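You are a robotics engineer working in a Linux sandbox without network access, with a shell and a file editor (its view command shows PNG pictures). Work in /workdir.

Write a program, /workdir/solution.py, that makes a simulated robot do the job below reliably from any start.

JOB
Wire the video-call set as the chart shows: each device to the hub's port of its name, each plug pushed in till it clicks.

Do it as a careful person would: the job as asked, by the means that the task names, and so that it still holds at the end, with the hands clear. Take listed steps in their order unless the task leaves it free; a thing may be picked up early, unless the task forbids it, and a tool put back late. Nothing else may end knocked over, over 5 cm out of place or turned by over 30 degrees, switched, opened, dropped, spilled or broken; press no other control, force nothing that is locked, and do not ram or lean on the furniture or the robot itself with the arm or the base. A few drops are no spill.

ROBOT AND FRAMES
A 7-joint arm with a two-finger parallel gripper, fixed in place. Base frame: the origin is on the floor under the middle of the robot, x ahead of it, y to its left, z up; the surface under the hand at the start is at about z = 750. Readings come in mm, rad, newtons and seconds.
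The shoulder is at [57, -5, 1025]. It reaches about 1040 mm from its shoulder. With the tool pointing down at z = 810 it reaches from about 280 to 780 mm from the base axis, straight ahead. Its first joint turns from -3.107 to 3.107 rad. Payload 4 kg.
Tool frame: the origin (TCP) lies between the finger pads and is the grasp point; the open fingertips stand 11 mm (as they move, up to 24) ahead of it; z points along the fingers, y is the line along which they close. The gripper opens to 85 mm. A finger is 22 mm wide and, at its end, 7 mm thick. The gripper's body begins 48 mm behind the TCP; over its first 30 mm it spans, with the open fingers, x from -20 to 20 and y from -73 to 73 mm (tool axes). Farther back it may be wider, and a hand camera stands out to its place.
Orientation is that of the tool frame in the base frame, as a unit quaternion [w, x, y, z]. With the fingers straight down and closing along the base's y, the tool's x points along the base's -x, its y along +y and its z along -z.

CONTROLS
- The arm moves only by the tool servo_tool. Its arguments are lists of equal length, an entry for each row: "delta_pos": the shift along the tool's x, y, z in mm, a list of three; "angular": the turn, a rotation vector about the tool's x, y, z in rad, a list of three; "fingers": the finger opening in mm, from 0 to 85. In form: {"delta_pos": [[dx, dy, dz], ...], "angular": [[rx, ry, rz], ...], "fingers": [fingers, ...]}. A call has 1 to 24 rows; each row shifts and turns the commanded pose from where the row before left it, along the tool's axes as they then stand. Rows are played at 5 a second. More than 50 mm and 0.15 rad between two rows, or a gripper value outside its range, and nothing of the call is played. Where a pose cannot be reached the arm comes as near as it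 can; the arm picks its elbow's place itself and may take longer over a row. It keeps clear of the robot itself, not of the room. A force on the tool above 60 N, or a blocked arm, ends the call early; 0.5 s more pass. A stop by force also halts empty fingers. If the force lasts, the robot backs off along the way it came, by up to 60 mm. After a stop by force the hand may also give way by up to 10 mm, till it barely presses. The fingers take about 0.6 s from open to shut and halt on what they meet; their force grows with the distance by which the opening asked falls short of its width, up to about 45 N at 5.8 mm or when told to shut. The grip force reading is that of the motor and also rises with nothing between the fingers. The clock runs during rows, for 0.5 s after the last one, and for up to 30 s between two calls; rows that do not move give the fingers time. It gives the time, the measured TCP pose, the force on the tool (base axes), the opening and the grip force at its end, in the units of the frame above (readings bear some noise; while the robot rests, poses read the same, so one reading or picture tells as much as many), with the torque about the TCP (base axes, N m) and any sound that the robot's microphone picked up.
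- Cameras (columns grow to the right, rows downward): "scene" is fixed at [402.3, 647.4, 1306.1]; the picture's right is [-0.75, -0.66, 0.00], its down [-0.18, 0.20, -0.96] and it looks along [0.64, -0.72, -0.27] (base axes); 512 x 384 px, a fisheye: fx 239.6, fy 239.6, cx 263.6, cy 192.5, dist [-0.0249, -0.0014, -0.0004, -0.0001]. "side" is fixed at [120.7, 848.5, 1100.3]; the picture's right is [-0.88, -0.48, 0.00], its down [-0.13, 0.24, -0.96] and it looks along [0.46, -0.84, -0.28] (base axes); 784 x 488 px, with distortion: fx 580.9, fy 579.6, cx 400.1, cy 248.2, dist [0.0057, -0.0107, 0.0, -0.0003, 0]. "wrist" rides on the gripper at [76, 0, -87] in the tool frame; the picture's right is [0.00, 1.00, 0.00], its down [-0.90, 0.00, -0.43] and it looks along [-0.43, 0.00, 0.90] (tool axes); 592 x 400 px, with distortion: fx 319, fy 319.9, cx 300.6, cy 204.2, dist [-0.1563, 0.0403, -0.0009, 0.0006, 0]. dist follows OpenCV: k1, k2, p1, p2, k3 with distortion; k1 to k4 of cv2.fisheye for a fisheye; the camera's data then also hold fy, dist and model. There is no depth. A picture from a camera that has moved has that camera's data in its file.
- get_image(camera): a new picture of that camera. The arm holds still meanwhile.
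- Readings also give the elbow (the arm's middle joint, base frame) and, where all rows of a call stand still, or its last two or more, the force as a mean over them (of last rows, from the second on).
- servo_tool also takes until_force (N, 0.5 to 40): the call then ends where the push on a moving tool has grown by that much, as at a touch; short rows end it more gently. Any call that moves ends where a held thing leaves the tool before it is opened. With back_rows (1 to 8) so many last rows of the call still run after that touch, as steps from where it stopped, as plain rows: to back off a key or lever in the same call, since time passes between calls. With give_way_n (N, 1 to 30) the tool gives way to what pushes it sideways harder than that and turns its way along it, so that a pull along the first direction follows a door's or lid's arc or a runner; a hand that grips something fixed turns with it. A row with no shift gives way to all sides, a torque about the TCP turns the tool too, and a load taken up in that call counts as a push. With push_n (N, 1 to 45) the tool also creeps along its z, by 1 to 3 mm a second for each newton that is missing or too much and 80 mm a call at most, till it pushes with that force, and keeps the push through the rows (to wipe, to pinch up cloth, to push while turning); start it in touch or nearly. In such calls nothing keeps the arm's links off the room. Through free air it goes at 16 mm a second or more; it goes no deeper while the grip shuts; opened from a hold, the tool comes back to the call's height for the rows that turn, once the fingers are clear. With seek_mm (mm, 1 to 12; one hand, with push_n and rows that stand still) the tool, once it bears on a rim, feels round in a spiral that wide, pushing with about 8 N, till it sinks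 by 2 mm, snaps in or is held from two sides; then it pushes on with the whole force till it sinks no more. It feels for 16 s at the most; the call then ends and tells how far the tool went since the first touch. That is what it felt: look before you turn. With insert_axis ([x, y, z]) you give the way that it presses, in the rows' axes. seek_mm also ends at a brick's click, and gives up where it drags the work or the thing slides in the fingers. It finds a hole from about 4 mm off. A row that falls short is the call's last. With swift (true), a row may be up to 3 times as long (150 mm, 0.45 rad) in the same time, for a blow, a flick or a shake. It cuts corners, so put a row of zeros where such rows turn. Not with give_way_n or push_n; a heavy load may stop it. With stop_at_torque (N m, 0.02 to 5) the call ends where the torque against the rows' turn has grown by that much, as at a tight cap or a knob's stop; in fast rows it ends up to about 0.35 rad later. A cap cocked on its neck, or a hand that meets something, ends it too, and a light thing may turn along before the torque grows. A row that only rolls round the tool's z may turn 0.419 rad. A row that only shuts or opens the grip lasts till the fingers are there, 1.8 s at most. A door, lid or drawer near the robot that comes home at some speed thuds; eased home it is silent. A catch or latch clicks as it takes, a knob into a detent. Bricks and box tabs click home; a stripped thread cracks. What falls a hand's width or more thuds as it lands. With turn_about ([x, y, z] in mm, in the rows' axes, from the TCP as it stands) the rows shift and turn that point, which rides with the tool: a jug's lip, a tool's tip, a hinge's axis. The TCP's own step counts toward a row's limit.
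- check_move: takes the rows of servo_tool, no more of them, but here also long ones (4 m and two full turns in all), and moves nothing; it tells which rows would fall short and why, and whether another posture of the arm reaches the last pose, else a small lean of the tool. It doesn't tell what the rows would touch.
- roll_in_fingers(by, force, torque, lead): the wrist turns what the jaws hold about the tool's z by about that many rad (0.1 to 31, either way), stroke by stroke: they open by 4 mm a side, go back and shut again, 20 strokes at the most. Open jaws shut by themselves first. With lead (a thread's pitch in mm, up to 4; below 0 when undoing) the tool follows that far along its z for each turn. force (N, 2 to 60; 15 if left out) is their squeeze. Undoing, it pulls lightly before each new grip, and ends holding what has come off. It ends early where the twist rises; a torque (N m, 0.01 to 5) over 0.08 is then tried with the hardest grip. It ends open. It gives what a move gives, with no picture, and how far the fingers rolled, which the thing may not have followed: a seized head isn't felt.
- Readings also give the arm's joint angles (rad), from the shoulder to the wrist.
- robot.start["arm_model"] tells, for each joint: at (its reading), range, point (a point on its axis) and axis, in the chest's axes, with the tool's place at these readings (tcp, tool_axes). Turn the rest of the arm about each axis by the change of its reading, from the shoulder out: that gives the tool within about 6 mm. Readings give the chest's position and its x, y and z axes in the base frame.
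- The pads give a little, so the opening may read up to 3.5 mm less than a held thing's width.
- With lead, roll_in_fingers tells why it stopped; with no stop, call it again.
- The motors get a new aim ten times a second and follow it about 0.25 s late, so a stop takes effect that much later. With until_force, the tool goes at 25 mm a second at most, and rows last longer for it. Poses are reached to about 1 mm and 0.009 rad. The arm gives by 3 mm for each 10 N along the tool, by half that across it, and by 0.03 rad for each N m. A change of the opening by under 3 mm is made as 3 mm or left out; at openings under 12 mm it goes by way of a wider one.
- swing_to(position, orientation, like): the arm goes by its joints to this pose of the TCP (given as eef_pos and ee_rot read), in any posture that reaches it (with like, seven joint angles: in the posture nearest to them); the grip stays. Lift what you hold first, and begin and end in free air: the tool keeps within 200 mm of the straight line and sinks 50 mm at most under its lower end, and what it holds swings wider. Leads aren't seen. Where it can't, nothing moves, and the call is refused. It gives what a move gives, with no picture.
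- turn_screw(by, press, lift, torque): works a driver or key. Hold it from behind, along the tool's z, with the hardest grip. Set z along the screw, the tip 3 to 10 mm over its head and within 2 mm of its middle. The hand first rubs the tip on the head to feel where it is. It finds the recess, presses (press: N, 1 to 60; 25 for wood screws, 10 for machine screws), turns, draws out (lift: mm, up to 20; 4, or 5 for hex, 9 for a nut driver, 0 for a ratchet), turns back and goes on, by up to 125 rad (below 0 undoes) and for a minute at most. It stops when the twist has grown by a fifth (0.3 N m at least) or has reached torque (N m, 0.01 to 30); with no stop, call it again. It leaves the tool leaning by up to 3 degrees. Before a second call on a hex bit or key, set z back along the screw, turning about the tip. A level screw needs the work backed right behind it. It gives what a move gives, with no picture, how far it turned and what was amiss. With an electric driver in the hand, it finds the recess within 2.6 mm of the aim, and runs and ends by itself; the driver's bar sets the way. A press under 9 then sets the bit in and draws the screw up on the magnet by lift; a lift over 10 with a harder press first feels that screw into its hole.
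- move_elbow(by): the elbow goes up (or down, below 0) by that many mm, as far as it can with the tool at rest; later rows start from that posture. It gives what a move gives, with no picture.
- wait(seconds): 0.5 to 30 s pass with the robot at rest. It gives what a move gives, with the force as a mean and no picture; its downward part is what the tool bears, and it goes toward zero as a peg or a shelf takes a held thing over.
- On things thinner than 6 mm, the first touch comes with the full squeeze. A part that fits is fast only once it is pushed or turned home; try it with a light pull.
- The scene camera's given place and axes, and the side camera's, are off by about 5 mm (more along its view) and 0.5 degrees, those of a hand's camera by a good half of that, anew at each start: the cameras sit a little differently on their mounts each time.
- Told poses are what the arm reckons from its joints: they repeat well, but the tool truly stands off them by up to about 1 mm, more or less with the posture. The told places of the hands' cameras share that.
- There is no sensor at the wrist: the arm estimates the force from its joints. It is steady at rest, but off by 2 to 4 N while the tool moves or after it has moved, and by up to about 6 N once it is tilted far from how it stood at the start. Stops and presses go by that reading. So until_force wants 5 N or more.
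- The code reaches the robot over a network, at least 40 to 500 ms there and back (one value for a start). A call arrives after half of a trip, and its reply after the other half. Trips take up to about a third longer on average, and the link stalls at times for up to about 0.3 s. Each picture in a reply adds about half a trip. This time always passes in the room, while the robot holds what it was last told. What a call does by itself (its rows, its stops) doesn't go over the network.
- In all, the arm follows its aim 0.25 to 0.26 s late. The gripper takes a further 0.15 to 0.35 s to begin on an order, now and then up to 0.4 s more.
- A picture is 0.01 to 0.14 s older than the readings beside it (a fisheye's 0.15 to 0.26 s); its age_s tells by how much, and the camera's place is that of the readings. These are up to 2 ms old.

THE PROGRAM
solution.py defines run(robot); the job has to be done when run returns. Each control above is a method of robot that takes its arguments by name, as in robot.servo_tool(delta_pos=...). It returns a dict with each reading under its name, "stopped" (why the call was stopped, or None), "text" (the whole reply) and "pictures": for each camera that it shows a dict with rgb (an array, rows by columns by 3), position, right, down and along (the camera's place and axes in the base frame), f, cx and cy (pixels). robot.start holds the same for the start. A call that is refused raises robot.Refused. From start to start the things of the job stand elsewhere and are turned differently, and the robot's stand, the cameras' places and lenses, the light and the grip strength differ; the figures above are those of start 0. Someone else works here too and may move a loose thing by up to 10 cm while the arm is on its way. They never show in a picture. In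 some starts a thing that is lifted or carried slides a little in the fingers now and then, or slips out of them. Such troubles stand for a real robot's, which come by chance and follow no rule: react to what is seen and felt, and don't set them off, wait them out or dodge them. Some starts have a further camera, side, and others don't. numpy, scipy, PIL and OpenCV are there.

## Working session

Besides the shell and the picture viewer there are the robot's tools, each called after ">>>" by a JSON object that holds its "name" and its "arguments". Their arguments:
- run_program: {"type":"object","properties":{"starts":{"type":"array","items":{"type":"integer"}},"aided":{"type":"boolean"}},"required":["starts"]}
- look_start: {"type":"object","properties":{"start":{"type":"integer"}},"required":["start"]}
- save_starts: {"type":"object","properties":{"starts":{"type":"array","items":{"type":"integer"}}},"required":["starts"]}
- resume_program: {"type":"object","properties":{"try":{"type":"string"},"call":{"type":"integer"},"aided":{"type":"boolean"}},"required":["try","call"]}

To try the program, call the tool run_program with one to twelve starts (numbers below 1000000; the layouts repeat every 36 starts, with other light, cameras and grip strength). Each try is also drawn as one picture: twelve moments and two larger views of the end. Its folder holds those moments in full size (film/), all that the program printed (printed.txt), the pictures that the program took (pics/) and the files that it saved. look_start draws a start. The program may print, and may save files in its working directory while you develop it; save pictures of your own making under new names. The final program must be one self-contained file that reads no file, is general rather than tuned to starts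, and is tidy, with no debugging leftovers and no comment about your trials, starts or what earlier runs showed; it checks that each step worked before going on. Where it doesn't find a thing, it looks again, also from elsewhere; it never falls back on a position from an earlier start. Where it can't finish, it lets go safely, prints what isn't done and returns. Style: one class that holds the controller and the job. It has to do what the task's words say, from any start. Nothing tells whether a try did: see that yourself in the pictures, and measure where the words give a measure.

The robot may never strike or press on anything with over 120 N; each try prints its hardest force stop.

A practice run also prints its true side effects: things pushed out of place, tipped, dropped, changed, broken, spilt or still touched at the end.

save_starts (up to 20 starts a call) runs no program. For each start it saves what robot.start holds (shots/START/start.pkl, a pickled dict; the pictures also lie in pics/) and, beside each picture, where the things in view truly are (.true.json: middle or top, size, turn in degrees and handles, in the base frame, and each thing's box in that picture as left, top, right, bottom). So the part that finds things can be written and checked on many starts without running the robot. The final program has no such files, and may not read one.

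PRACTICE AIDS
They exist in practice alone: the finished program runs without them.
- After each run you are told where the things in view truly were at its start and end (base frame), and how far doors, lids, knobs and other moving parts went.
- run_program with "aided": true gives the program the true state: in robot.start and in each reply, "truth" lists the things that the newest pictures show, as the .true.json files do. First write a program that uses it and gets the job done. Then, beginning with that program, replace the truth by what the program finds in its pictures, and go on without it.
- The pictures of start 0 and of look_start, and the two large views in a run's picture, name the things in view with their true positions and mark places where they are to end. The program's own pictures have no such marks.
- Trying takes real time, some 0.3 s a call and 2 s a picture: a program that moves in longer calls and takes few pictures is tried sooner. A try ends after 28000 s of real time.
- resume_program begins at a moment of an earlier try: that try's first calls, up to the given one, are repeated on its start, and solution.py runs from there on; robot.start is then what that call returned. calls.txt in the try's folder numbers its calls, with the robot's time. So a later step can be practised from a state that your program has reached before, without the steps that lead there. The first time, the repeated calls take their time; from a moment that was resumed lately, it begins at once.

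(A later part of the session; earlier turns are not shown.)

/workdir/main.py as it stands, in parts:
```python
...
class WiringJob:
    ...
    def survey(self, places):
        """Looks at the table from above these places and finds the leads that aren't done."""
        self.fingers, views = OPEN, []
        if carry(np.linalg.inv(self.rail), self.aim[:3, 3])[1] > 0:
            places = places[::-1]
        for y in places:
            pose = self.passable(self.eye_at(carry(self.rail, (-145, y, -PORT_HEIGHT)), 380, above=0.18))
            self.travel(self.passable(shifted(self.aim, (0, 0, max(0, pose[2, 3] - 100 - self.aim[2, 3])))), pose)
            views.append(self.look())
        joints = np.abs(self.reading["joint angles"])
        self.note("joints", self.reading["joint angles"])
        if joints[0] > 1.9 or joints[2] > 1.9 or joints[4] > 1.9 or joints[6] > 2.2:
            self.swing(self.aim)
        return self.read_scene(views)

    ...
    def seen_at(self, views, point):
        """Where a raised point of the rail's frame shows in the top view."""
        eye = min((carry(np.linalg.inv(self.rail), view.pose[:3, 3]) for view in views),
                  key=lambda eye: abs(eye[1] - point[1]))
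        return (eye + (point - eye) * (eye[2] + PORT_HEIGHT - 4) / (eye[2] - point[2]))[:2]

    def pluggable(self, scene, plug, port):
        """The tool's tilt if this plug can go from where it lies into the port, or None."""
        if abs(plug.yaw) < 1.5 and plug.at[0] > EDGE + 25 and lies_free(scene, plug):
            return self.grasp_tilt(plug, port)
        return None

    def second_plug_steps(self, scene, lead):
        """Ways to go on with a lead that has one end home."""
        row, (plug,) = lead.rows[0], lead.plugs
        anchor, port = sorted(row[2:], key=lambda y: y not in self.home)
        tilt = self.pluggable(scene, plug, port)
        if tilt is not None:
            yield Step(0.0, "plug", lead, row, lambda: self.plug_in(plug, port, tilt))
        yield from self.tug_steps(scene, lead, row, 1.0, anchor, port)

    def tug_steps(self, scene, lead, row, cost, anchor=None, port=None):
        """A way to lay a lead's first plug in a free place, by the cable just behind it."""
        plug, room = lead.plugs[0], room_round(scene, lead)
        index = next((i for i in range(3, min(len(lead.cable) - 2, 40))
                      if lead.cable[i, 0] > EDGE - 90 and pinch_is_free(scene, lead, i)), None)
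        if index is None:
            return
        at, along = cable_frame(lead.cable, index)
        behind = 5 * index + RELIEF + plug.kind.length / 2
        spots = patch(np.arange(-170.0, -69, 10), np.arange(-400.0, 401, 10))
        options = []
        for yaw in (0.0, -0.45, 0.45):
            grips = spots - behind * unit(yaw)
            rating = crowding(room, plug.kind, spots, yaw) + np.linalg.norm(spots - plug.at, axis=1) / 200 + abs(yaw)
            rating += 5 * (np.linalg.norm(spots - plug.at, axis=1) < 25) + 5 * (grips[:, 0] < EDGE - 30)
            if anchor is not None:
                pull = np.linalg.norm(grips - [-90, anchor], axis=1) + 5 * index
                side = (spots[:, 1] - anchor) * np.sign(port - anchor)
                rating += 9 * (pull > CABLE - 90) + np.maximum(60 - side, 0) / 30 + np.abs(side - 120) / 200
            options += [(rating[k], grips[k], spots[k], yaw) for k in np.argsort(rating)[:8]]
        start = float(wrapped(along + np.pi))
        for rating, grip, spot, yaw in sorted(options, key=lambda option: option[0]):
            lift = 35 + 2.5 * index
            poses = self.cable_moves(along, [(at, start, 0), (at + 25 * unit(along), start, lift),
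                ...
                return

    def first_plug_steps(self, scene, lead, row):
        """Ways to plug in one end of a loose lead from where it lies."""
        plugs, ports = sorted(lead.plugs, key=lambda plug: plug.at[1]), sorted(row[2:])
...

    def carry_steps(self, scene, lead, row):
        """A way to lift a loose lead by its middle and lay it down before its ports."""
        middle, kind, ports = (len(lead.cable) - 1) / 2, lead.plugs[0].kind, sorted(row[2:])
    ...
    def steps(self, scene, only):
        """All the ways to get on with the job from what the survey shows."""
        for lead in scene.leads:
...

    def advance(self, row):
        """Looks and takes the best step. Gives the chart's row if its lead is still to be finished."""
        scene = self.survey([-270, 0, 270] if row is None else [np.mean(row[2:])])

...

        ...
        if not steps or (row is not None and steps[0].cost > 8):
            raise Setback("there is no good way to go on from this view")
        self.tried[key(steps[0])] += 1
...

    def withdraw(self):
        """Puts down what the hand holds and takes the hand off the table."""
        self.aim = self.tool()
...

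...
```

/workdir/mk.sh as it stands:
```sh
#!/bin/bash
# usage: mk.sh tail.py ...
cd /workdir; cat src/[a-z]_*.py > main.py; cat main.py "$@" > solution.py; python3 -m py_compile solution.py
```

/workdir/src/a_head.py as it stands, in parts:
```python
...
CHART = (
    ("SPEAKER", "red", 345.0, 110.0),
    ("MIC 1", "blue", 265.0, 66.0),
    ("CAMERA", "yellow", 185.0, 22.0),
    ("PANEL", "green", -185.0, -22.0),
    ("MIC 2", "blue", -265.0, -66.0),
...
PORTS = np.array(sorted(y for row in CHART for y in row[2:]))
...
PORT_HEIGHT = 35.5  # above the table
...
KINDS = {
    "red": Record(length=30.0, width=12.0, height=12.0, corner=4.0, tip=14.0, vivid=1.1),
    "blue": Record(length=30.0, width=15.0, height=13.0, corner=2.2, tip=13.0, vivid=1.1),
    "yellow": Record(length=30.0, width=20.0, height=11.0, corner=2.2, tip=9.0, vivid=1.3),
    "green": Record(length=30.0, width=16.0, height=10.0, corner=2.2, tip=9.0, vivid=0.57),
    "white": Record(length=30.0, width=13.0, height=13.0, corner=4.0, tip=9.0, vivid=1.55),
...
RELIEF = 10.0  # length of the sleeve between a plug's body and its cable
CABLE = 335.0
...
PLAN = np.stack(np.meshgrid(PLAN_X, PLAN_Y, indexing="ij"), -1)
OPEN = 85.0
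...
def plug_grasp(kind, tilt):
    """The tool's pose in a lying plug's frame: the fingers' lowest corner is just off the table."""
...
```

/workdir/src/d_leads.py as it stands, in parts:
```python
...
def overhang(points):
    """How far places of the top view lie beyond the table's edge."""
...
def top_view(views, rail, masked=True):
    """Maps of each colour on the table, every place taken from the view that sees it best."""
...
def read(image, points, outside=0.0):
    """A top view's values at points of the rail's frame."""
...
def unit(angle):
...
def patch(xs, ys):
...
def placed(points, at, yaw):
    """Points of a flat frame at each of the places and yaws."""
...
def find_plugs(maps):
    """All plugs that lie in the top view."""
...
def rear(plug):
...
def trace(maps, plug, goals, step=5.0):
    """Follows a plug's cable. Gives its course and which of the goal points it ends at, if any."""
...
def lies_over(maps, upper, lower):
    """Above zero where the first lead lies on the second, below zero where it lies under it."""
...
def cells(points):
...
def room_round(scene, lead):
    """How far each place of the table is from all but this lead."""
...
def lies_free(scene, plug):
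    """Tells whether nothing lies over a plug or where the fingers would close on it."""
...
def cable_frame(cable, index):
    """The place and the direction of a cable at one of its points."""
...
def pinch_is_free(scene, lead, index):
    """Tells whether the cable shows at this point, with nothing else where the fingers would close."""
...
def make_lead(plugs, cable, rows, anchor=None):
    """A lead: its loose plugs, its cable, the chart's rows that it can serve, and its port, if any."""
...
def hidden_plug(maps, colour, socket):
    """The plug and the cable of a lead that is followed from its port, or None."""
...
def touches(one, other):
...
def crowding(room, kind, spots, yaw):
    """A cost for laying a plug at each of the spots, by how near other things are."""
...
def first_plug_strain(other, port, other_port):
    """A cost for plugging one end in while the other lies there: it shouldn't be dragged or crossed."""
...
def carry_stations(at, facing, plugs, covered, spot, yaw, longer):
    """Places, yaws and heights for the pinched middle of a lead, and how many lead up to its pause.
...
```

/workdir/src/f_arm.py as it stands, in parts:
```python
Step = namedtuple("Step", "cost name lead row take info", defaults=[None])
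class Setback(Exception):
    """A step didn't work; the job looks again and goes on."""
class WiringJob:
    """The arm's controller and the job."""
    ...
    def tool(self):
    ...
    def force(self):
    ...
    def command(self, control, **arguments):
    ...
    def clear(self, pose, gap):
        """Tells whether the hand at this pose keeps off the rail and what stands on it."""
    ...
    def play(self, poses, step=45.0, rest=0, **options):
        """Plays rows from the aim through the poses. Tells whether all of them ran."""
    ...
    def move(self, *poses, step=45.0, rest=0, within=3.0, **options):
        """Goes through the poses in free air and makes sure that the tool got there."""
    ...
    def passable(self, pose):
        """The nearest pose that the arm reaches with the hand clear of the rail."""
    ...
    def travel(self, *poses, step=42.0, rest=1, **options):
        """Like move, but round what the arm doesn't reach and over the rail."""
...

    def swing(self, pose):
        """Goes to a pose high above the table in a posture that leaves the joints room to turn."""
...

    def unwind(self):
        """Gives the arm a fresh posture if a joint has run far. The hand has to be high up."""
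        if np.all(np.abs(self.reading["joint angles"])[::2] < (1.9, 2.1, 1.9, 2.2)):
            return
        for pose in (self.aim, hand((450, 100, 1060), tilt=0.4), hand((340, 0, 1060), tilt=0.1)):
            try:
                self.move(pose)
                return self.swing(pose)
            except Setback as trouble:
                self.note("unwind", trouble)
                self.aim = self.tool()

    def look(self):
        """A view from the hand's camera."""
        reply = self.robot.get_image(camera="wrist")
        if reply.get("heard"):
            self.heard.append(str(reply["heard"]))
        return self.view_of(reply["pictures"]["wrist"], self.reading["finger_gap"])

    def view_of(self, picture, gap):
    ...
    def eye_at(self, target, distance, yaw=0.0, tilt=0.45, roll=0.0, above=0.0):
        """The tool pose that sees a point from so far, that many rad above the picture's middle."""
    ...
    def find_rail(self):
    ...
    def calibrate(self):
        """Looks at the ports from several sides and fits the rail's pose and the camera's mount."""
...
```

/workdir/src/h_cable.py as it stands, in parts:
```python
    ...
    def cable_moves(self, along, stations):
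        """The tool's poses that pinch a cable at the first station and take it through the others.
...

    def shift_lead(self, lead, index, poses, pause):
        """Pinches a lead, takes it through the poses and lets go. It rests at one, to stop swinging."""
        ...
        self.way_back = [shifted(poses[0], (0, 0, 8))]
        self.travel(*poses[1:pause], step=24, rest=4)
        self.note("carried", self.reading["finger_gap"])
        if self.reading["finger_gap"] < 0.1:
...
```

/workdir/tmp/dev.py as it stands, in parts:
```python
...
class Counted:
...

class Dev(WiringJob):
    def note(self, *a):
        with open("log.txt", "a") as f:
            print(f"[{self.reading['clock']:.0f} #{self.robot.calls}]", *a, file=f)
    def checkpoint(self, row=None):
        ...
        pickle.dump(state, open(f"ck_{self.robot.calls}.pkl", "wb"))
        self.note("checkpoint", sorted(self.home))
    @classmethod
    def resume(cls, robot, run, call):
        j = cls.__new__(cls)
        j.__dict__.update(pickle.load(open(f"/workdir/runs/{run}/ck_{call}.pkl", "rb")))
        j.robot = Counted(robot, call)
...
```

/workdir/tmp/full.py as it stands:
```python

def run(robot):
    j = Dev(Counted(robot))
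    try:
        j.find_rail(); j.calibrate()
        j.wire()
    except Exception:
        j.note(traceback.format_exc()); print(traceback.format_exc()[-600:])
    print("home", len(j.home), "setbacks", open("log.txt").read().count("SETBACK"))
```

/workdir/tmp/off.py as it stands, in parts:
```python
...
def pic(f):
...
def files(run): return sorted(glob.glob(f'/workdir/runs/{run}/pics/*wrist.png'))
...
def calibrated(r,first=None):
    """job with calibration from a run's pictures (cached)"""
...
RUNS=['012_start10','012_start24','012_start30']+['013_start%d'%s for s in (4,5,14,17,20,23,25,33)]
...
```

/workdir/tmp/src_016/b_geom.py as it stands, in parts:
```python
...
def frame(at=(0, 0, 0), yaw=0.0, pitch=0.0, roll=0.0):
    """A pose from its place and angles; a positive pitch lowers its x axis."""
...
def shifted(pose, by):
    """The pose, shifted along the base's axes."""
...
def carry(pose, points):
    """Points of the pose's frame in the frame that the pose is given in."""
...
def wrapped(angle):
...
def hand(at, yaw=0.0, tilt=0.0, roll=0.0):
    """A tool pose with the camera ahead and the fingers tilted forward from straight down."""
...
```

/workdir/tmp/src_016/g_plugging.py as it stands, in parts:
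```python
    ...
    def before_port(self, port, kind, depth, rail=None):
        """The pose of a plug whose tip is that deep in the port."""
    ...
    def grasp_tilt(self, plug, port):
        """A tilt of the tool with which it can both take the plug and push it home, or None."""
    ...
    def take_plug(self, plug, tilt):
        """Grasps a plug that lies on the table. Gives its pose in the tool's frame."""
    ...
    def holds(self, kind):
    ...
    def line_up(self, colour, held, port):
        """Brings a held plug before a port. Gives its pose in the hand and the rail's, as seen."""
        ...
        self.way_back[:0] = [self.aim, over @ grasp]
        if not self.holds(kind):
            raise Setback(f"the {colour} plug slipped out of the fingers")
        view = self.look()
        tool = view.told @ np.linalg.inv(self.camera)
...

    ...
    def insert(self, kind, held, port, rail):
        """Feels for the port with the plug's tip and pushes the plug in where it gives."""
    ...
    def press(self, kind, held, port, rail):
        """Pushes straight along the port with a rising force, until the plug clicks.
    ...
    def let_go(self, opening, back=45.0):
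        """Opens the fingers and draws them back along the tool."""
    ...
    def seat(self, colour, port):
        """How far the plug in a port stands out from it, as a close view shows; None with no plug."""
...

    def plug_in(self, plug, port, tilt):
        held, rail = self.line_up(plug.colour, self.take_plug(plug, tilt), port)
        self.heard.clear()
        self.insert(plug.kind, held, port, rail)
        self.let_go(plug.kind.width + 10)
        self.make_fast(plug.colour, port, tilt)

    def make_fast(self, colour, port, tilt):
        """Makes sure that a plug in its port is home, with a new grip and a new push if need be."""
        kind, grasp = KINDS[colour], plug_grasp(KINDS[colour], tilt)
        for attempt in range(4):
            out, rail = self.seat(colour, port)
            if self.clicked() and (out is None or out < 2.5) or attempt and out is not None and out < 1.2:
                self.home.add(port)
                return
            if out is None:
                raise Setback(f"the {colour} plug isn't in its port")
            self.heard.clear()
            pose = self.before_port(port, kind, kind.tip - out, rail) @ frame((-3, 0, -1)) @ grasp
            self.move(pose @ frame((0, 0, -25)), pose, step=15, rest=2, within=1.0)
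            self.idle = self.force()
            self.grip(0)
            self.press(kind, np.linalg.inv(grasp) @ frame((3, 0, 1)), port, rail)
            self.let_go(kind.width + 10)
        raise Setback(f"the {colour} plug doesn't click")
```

```bash
cd /workdir && python3 - <<'EOF'
def sub(f,a,b,n=1):
    s=open('src/'+f).read(); assert s.count(a)>=1,(f,a); open('src/'+f,'w').write(s.replace(a,b) if n==0 else s.replace(a,b,n))
s=open('src/f_arm.py').read()
a=s.index('    def swing(self'); b=s.index('    def look(self')
s=s[:a]+'''    def unwind(self):
        """Gives the arm a posture that leaves its joints room to turn. The hand has to be high up."""
        joints = np.abs(self.reading["joint angles"])
        if np.all(joints[::2] < (1.9, 2.1, 1.9, 2.2)) and self.aim[0, 0] > 0:
            return
        for at in ((450, 100, 1060), (400, -100, 1090), (340, 0, 1060), (350, 300, 1060)):
            x, y, z, w = Rotation.from_matrix(hand(at, tilt=0.3)[:3, :3]).as_quat()
            like = [float(np.arctan2(at[1], at[0])), 0.2, 0.0, 1.8, 0.0, 0.8, 0.0]
            try:
                self.command("swing_to", position=at, orientation=[w, x, y, z], like=like)
            except Setback as trouble:
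                self.note("unwind", trouble)
                continue
            self.aim = self.tool()
            self.note("unwound", self.reading["joint angles"])
            return

'''+s[b:]
open('src/f_arm.py','w').write(s)
EOF
cat > src/i_plan.py <<'EOF'

    # ------------------------------------------------------------------------------------ planning
    def survey(self, places):
        """Looks at the table from above these places and finds the leads that aren't done."""
        self.fingers, views = OPEN, []
        if carry(np.linalg.inv(self.rail), self.aim[:3, 3])[1] > 0:
            places = places[::-1]
        for y in places:
            target = carry(self.rail, (-145, y, -PORT_HEIGHT))
            pose = self.passable(self.eye_at(target, 380, tilt=0.25, above=0.14))
            rise = max(0, pose[2, 3] - 100 - self.aim[2, 3])
            self.travel(self.passable(shifted(self.aim, (0, 0, rise))), pose)
            views.append(self.look())
        self.note("joints", self.reading["joint angles"])
        self.unwind()
        return self.read_scene(views)

    def read_scene(self, views):
        maps, seen = top_view(views, self.rail)
        maps["white"][(overhang(PLAN) > -3) & (maps["white"] < 0.55)] = 0
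        fixed = np.zeros(seen.shape, np.float32)
        for port in self.home:
            cv2.polylines(fixed, [cells([(0, port), (-42, port)])], False, 1.0, 16)
        plugs = [plug for plug in find_plugs(maps) if plug.at[0] < -22 or abs(plug.yaw) > 0.6]
        leads = [lead for colour in KINDS for lead in
                 self.leads_of(colour, [plug for plug in plugs if plug.colour == colour], maps, views)]
        self.note("scene", [(l.colour, [(p.at.round().tolist(), round(p.yaw, 1), round(p.score, 1)) for p in l.plugs], len(l.cable), [r[0] for r in l.rows], l.anchor) for l in leads])
        return Record(maps=maps, seen=seen, fixed=fixed, leads=leads)

    def leads_of(self, colour, plugs, maps, views):
        """Joins the loose plugs of one colour to each other, or to the ends that are home."""
        rows = [row for row in CHART if row[1] == colour]
        free = [row for row in rows if self.home.isdisjoint(row[2:])]
        begun = [Record(row=row, port=port, at=self.seen_at(views, (-40, port, 0))) for row in rows
                 for port in row[2:] if port in self.home and not self.home.issuperset(row[2:])]
        loose, single, leads = plugs[:2 * len(free) + len(begun)], [], []
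        while loose:
            plug = loose.pop(0)
            others = loose + [other for other, _ in single]
            cable, end = trace(maps, plug, [rear(other) for other in others] + [one.at for one in begun])
            if end is None:
                single.append((plug, cable))
            elif end < len(others):
                loose = [other for other in loose if other is not others[end]]
                single = [entry for entry in single if entry[0] is not others[end]]
                leads.append(make_lead([plug, others[end]], cable, free))
            else:
                socket = begun.pop(end - len(others))
                leads.append(make_lead([plug], cable, [socket.row], socket.port))
        for socket in begun:
            found = hidden_plug(maps, colour, socket.at)
            near = [entry for entry in single if found and np.linalg.norm(entry[0].at - found[0].at) < 30]
            if single and not free:
                near = single
            if near or found:
                plug, cable = near[0] if near else found
                single = [entry for entry in single if entry[0] is not plug]
                leads.append(make_lead([plug], cable, [socket.row], socket.port))
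        return leads + [make_lead([plug], cable, free) for plug, cable in single]

    def seen_at(self, views, point):
        """Where a raised point of the rail's frame shows in the top view."""
        eye = min((carry(np.linalg.inv(self.rail), view.pose[:3, 3]) for view in views),
                  key=lambda eye: abs(eye[1] - point[1]))
        return (eye + (point - eye) * (eye[2] + PORT_HEIGHT - 4) / (eye[2] - point[2]))[:2]

    def repeats(self, places):
        """How often the fingers have been at each of these places to no avail."""
        return sum((np.linalg.norm(places - place, axis=-1) < 12).astype(float) for place in self.spent)

    def pluggable(self, scene, plug, port):
        """The tool's tilt if this plug can go from where it lies into the port, or None."""
        if abs(plug.yaw) < 1.6 and overhang(plug.at) < -15 and lies_free(scene, plug):
            return self.grasp_tilt(plug, port)
        return None

    def second_plug_steps(self, scene, lead):
        """Ways to go on with a lead that has one end home."""
        row, (plug,) = lead.rows[0], lead.plugs
        port = sum(row[2:]) - lead.anchor
        tilt = self.pluggable(scene, plug, port)
        if tilt is not None:
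            yield Step(0.0, "plug", lead, row, lambda: self.plug_in(plug, port, tilt))
        yield from self.tug_steps(scene, lead, row, 1.0, port)

    def tug_steps(self, scene, lead, row, cost, port=None):
        """A way to lay a lead's first plug in a free place, by the cable just behind it."""
        plug, room = lead.plugs[0], room_round(scene, lead)
        indices = [i for i in range(3, min(len(lead.cable) - 2, 44))
                   if overhang(lead.cable[i]) < 100 and pinch_is_free(scene, lead, i)]
        spots = patch(np.arange(-210.0, -69, 10), np.arange(-400.0, 401, 10))
        for index in sorted(indices, key=lambda i: i + 4 * self.repeats(lead.cable[i]))[:16:5]:
            at, along = cable_frame(lead.cable, index)
            behind = 5 * index + RELIEF + plug.kind.length / 2
            way = 0 if port is None else np.sign(port - lead.anchor)
            options = []
            for yaw in (0.0, -0.45, 0.45) if port is None else way * np.array([0.5, 0.8, 1.1]):
                grips, apart = spots - behind * unit(yaw), np.linalg.norm(spots - plug.at, axis=1)
                rating = (crowding(room, plug.kind, spots, yaw) + apart / 200 + 5 * (apart < 25)
                          + np.maximum(overhang(grips) + 15, 0) / 10 + self.repeats(grips))
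                if port is None:
                    rating += abs(yaw) + np.maximum(np.abs(spots[:, 1]) - 300, 0) / 100
                else:
                    pull = np.linalg.norm(grips - [-90, lead.anchor], axis=1) + 5 * index
                    side = (spots[:, 1] - lead.anchor) * way
                    rating += 9 * (pull > CABLE - 90) + np.abs(side - 40 - 100 * abs(yaw)) / 80
                options += [(rating[k], grips[k], spots[k], yaw) for k in np.argsort(rating)[:8]]
            start, lift = float(wrapped(along + np.pi)), 35 + 2.5 * index
            for rating, grip, spot, yaw in sorted(options, key=lambda option: option[0]):
                poses = self.cable_moves(along, [
                    (at, start, 0), (at + 25 * unit(along), start, lift), (grip + 35 * unit(yaw), yaw, lift),
                    (grip + 10 * unit(yaw), yaw, 15), (grip, yaw, 7)])
                landed = Record(at=spot, yaw=yaw, kind=plug.kind)
                if poses is not None and (port is None or self.grasp_tilt(landed, port) is not None):
                    yield Step(cost + rating, "tug", lead, row,
                               lambda: self.shift_lead(lead, index, poses, 3, grip), (index, spot, yaw))
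                    return

    def first_plug_steps(self, scene, lead, row):
        """Ways to plug in one end of a loose lead from where it lies."""
        plugs, ports = sorted(lead.plugs, key=lambda plug: plug.at[1]), sorted(row[2:])
        for k in (0, 1) if len(plugs) == 2 else ():
            plug, other, port = plugs[k], plugs[1 - k], ports[k]
            strain = first_plug_strain(other.at, port, ports[1 - k])
            tilt = self.pluggable(scene, plug, port) if strain < 2.5 and abs(other.yaw) < 1.2 else None
            if tilt is not None:
                cost = 2 + strain + 1.5 * (self.pluggable(scene, other, ports[1 - k]) is None)
                yield Step(cost, "plug", lead, row, lambda a=plug, b=port, c=tilt: self.plug_in(a, b, c))

    def carry_steps(self, scene, lead, row):
        """A way to lift a loose lead by its middle and lay it down before its ports."""
        kind, ports, whole = lead.plugs[0].kind, sorted(row[2:]), len(lead.plugs) == 2
        middle = (len(lead.cable) - 1) / 2 if whole else CABLE / 10
        indices = [i for i in range(int(middle) - 12, min(int(middle) + 14, len(lead.cable) - 3))
                   if pinch_is_free(scene, lead, i)]
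        indices.sort(key=lambda i: abs(i - middle) + 1.5 * self.repeats(lead.cable[i]))
        centre = np.mean([lead.cable[0], lead.cable[min(int(2 * middle), len(lead.cable) - 1)]], 0)
        if np.linalg.norm(centre - lead.cable[0]) > 60 and not whole:
            centre = lead.cable[0]
        centre = centre + 25 * np.mean([unit(plug.yaw) for plug in lead.plugs], 0)
        covered = any(plug.at[0] > -190 and min(other[2:]) - 20 < plug.at[1] < max(other[2:]) + 20
                      for plug in lead.plugs for other in CHART if self.home.issuperset(other[2:]))
        room = room_round(scene, lead)
        spots = patch(np.arange(-175.0, -69, 7.5), np.arange(-390.0, 391, 7.5))
        for index in indices[:16:4]:
            at, along = cable_frame(lead.cable, index)
            facing = max(wrapped(along + np.array([1, -1]) * np.pi / 2),
                         key=lambda yaw: unit(yaw) @ (lead.cable.mean(0) - at))
            longer = 5 * (index - middle) * np.sign(np.sin(along - facing))
            options = []
            for yaw in (0.0, -0.3, 0.3):
                right, left = np.moveaxis(placed(np.array([(longer, -29), (-longer, 29)]), spots, yaw), 1, 0)
                rating = (crowding(room, kind, right, yaw) + crowding(room, kind, left, yaw) + 2 * abs(yaw)
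                          + np.minimum(first_plug_strain(left, *ports), first_plug_strain(right, *ports[::-1]))
                          + np.abs(spots[:, 0] + 105) / 150 + 3 * (np.linalg.norm(spots - centre, axis=1) < 25)
                          + self.repeats(spots))
                options += [(rating[k], spots[k], yaw, (right[k], left[k])) for k in np.argsort(rating)[:25]]
            for rating, spot, yaw, landed in sorted(options, key=lambda option: option[0]):
                if any(self.grasp_tilt(Record(at=place, yaw=yaw, kind=kind), port) is None
                       for place, port in zip(landed, ports)):
                    continue
                stations, pause = carry_stations(at, facing, centre, covered, spot, yaw, abs(longer))
                poses = self.cable_moves(along, stations)
                if poses is not None:
                    yield Step(3.5 + rating + abs(longer) / 25 + 2 * (not whole), "carry", lead, row,
                               lambda: self.shift_lead(lead, index, poses, pause, spot), (longer, spot, yaw, covered))
                    return
                break

    def steps(self, scene, only):
        """All the ways to get on with the job from what the survey shows."""
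        for lead in scene.leads:
            rows = [row for row in lead.rows if only in (None, row)]
            if lead.anchor is not None and rows:
                yield from self.second_plug_steps(scene, lead)
            elif rows:
                others = [other for other in scene.leads if other is not lead]
                burden = sum(2.0 * np.clip(lies_over(scene.maps, other, lead) + 0.7, 0, 1.5)
                             for other in others if touches(other, lead))
                for row in rows:
                    low, high = sorted(row[2:])
                    buried = sum(0.3 * (low < plug.at[1] < high) for other in others for plug in other.plugs)
                    extra = burden + buried + abs(row[3]) / 150
                    for step in (*self.first_plug_steps(scene, lead, row), *self.carry_steps(scene, lead, row)):
                        yield step._replace(cost=step.cost + extra)
                if only is None:
                    yield from self.tug_steps(scene, lead, None, 10.0 + burden)

    def advance(self, row):
        """Looks and takes the best step. Gives the chart's row if its lead is still to be finished."""
        scene = self.survey([-345, -115, 115, 345] if row is None else [np.mean(row[2:])])
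        steps = [step._replace(cost=step.cost + 1.5 * self.tried[step.name, step.lead.colour])
                 for step in self.steps(scene, row)]
        steps.sort(key=lambda step: step.cost)
        self.note("steps", [(round(float(s.cost), 1), s.name, s.lead.colour, s.row and s.row[0]) for s in steps[:7]], steps and steps[0].info)
        if not steps or (row is not None and steps[0].cost > 8):
            raise Setback("there is no good way to go on from this view")
        step = steps[0]
        self.tried[step.name, step.lead.colour] += 1
        step.take()
        return None if step.row is None or self.home.issuperset(step.row[2:]) else step.row

    def withdraw(self):
        """Puts down what the hand holds and takes the hand off the table."""
        self.aim = self.tool()
        try:
            if self.way_back and self.fingers == 0 and self.reading["finger_gap"] > 0.1:
                self.travel(*self.way_back, step=20)
        except Setback:
            self.aim = self.tool()
        self.way_back = []
        if self.fingers == 0:
            self.grip(max(self.reading["finger_gap"] + 12, 16))
        self.aim = self.tool()
        self.play([self.aim @ frame((0, 0, -50))], step=25)

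    def wire(self, row=None):
        checked = False
        for _ in range(90):
            if checked:
                break
            self.checkpoint(row)
            try:
                if len(self.home) < len(PORTS):
                    row = self.advance(row)
                else:
                    checked = self.check_plugs()
            except Setback as trouble:
                self.note("SETBACK", trouble)
                self.withdraw()
                row = None
EOF
python3 - <<'EOF'
def sub(f,a,b,n=1):
    s=open('/workdir/src/'+f).read(); assert s.count(a)>=1,(f,a); open('/workdir/src/'+f,'w').write(s.replace(a,b) if n==0 else s.replace(a,b,n))
sub('h_cable.py','def shift_lead(self, lead, index, poses, pause):','def shift_lead(self, lead, index, poses, pause, goal):')
sub('h_cable.py','''        self.travel(*poses[1:pause], step=24, rest=4)
        self.note("carried", self.reading["finger_gap"])''','''        self.spent.append(goal)
        self.travel(*poses[1:pause], step=24, rest=4)
        self.note("carried", self.reading["finger_gap"], self.force())''')
s=open('/workdir/src/g_plugging.py').read()
a=s.index('    def plug_in(self')
s=s[:a]+'''    def plug_in(self, plug, port, tilt):
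        held, rail = self.line_up(plug.colour, self.take_plug(plug, tilt), port)
        self.heard.clear()
        self.insert(plug.kind, held, port, rail)
        self.let_go(plug.kind.width + 10)
        self.make_fast(plug.colour, port, tilt, self.clicked())
        self.tried.clear()
        self.spent.clear()

    def make_fast(self, colour, port, tilt, clicked):
        """Makes sure that a plug in its port is home, with a new grip and a new push if need be."""
        kind, grasp = KINDS[colour], plug_grasp(KINDS[colour], tilt)
        for attempt in range(4):
            out, rail = self.seat(colour, port)
            if out is None and not clicked:
                self.home.discard(port)
                raise Setback(f"the {colour} plug isn't in its port")
            self.home.add(port)
            if out is None or out < (2.0 if clicked else 1.2 if attempt else -9):
                return
            self.heard.clear()
            pose = self.before_port(port, kind, kind.tip - out, rail) @ frame((-3, 0, -1)) @ grasp
            self.move(pose @ frame((0, 0, -25)), pose, step=15, rest=2, within=1.0)
            self.idle = self.force()
            self.grip(0)
            self.press(kind, np.linalg.inv(grasp) @ frame((3, 0, 1)), port, rail)
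            self.let_go(kind.width + 10)
            clicked = self.clicked()
        raise Setback(f"the {colour} plug doesn't click")

    def check_plugs(self):
        """Looks at every plug again from close by and pushes home any that has come out a little."""
        ports = sorted((port, row[1]) for row in CHART for port in row[2:])
        if carry(np.linalg.inv(self.rail), self.aim[:3, 3])[1] > 0:
            ports.reverse()
        for port, colour in ports:
            kind = KINDS[colour]
            tilt = self.grasp_tilt(Record(at=(-100, port), yaw=0.0, kind=kind), port) or 0.6
            pose = self.before_port(port, kind, kind.tip) @ plug_grasp(kind, tilt)
            self.fingers = kind.width + 10
            self.travel(self.passable(pose @ frame((0, 0, -45))), rest=2)
            out, _ = self.seat(colour, port)
            if out is None or out > 1.8:
                self.make_fast(colour, port, tilt, False)
        return True
'''
s=s.replace('''            if not self.holds(kind):
                raise Setback("the plug slipped out of the fingers")
            self.aim = self.tool()''','''            if not self.holds(kind):
                return
            self.aim = self.tool()''')
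open('/workdir/src/g_plugging.py','w').write(s)
EOF
cd /workdir; grep -h "seat" runs/016_start2[45]/log.txt | cut -c1-60 | awk '{print $4,$5,$6,$7}' | tr '\n' ';'; python3 - <<'EOF'
import re,glob
for r in ('016_start24','016_start25'):
    l=[x for x in open(f'/workdir/runs/{r}/log.txt') if ' scene ' in x][0]
    print(re.findall(r'\], (\d+), \[',l))
EOF
```

```text
blue -265.0 0.4 0.91;blue -66.0 0.5 0.91;blue 265.0 0.3 0.91;blue 66.0 0.4 0.91;yellow 185.0 0.2 0.92;yellow 22.0 0.4 0.91;white -110.0 0.4 0.75;white -345.0 0.6 0.77;red 345.0 0.5 0.93;red 110.0 0.3 0.93;green -185.0 0.6 0.91;green -22.0 0.2 0.93;blue -265.0 0.4 0.91;blue -66.0 1.0 0.91;yellow 185.0 0.3 0.93;yellow 22.0 0.3 0.93;blue 66.0 0.1 0.8;blue 265.0 0.2 0.8;white -110.0 0.9 0.79;white -345.0 0.4 0.78;red 345.0 1.2 0.92;red 110.0 0.7 0.92;green -22.0 0.2 0.91;green -185.0 0.2 0.92;['67', '68', '68', '67', '66', '68']
['68', '69', '68', '68', '68', '67']
```

```bash
cd /workdir && ./mk.sh tmp/dev.py tmp/full.py && cd tmp && cat > x.py <<'EOF'
from off import *
import time
for r in RUNS[:11]:
    j=calibrated(r); vs=[j.view_of(pic(f),85) for f in files(r)[-3:]]
    WiringJob.note=lambda self,*a: None
    t=time.time(); sc=j.read_scene(vs); t1=time.time()
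    st=sorted(j.steps(sc,None),key=lambda s:s.cost)
    print(r,[(l.colour[0],len(l.plugs),len(l.cable)) for l in sc.leads],round(t1-t,1),round(time.time()-t1,1)); print('   ',[(round(float(s.cost),1),s.name,s.lead.colour) for s in st[:6]], len(st))
EOF
python3 x.py
```

```text
012_start10 [('r', 2, 68), ('b', 2, 68), ('b', 2, 68), ('y', 2, 68), ('g', 2, 67), ('w', 2, 68)] 0.8 0.8
    [(3.6, 'plug', 'blue'), (4.2, 'plug', 'blue'), (4.7, 'carry', 'blue'), (5.7, 'plug', 'blue'), (5.7, 'plug', 'blue'), (5.9, 'carry', 'red')] 18
012_start24 [('r', 2, 67), ('b', 2, 68), ('b', 2, 68), ('y', 2, 67), ('g', 2, 67), ('w', 2, 68)] 0.7 0.8
    [(4.1, 'plug', 'blue'), (4.6, 'plug', 'blue'), (6.2, 'carry', 'blue'), (6.4, 'plug', 'blue'), (7.0, 'carry', 'white'), (7.3, 'carry', 'red')] 17
012_start30 [('r', 2, 68), ('b', 2, 68), ('b', 2, 68), ('y', 2, 67), ('g', 2, 68), ('w', 2, 68)] 0.7 0.8
    [(4.0, 'carry', 'yellow'), (5.3, 'carry', 'white'), (5.7, 'plug', 'blue'), (5.8, 'plug', 'blue'), (6.2, 'plug', 'blue'), (6.3, 'carry', 'blue')] 17
013_start4 [('r', 2, 68), ('b', 2, 68), ('b', 2, 69), ('y', 2, 68), ('g', 2, 67), ('w', 2, 68)] 0.7 0.8
    [(2.5, 'plug', 'blue'), (2.6, 'plug', 'blue'), (4.0, 'carry', 'blue'), (4.7, 'carry', 'blue'), (4.8, 'plug', 'blue'), (7.3, 'carry', 'blue')] 15
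013_start5 [('r', 2, 68), ('b', 2, 68), ('b', 2, 68), ('y', 2, 68), ('g', 2, 68), ('w', 2, 68)] 0.7 0.8
    [(2.5, 'plug', 'blue'), (3.3, 'plug', 'blue'), (3.5, 'plug', 'blue'), (4.1, 'carry', 'blue'), (4.1, 'plug', 'blue'), (5.4, 'carry', 'blue')] 18
013_start14 [('r', 2, 68), ('b', 2, 68), ('b', 2, 68), ('y', 2, 68), ('g', 2, 68), ('w', 2, 68)] 0.7 0.8
    [(5.1, 'carry', 'blue'), (5.1, 'plug', 'blue'), (7.0, 'carry', 'yellow'), (7.4, 'carry', 'green'), (7.6, 'plug', 'blue'), (8.3, 'carry', 'blue')] 16
013_start17 [('r', 2, 68), ('b', 2, 67), ('b', 2, 68), ('y', 2, 68), ('g', 2, 68), ('w', 2, 68)] 0.7 0.8
    [(4.7, 'carry', 'blue'), (4.9, 'carry', 'blue'), (5.0, 'carry', 'green'), (5.0, 'carry', 'white'), (5.2, 'carry', 'blue'), (5.4, 'plug', 'blue')] 15
013_start20 [('r', 2, 68), ('b', 2, 68), ('b', 2, 68), ('y', 2, 68), ('g', 2, 68), ('w', 2, 69)] 0.7 0.8
    [(2.8, 'plug', 'blue'), (2.8, 'plug', 'blue'), (4.4, 'carry', 'blue'), (4.4, 'plug', 'blue'), (5.5, 'plug', 'blue'), (5.6, 'carry', 'blue')] 18
013_start23 [('r', 2, 68), ('b', 2, 68), ('b', 2, 68), ('y', 2, 67), ('g', 2, 67), ('w', 2, 68)] 0.7 1.0
    [(2.8, 'plug', 'blue'), (2.9, 'plug', 'blue'), (4.4, 'carry', 'blue'), (5.4, 'carry', 'white'), (5.7, 'plug', 'blue'), (5.8, 'carry', 'blue')] 18
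013_start25 [('r', 2, 68), ('b', 2, 68), ('b', 2, 68), ('y', 2, 68), ('g', 2, 68), ('w', 2, 68)] 0.8 0.9
    [(2.8, 'plug', 'blue'), (3.6, 'plug', 'blue'), (4.4, 'carry', 'blue'), (4.7, 'carry', 'yellow'), (4.7, 'carry', 'blue'), (4.9, 'carry', 'blue')] 16
013_start33 [('r', 2, 68), ('b', 2, 68), ('b', 2, 68), ('y', 2, 67), ('g', 2, 67), ('w', 2, 68)] 0.7 0.9
    [(3.8, 'plug', 'blue'), (4.1, 'plug', 'blue'), (4.7, 'carry', 'blue'), (5.1, 'plug', 'blue'), (5.3, 'carry', 'white'), (5.5, 'carry', 'blue')] 17
```

```bash
cd /workdir && python3 - <<'EOF'
s=open('tmp/dev.py').read()
s=s.replace('''        self.note("checkpoint", sorted(self.home))
''','''        self.note("checkpoint", sorted(self.home))
        self.rounds = getattr(self, "rounds", 0) + 1
        if self.rounds > self.limit:
            raise RuntimeError("too many rounds")
''').replace("class Dev(WiringJob):\n","class Dev(WiringJob):\n    limit = 36\n")
open('tmp/dev.py','w').write(s)
EOF
cat > tmp/full.py <<'EOF'

def run(robot):
    j = Dev(Counted(robot))
    try:
        j.find_rail(); j.calibrate()
        j.wire()
    except Exception:
        j.note(traceback.format_exc()); print(traceback.format_exc()[-200:])
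    print("home", len(j.home), "rounds", getattr(j, "rounds", 0), "setbacks", open("log.txt").read().count("SETBACK"))
EOF
./mk.sh tmp/dev.py tmp/full.py
```

```text
(no output)
```

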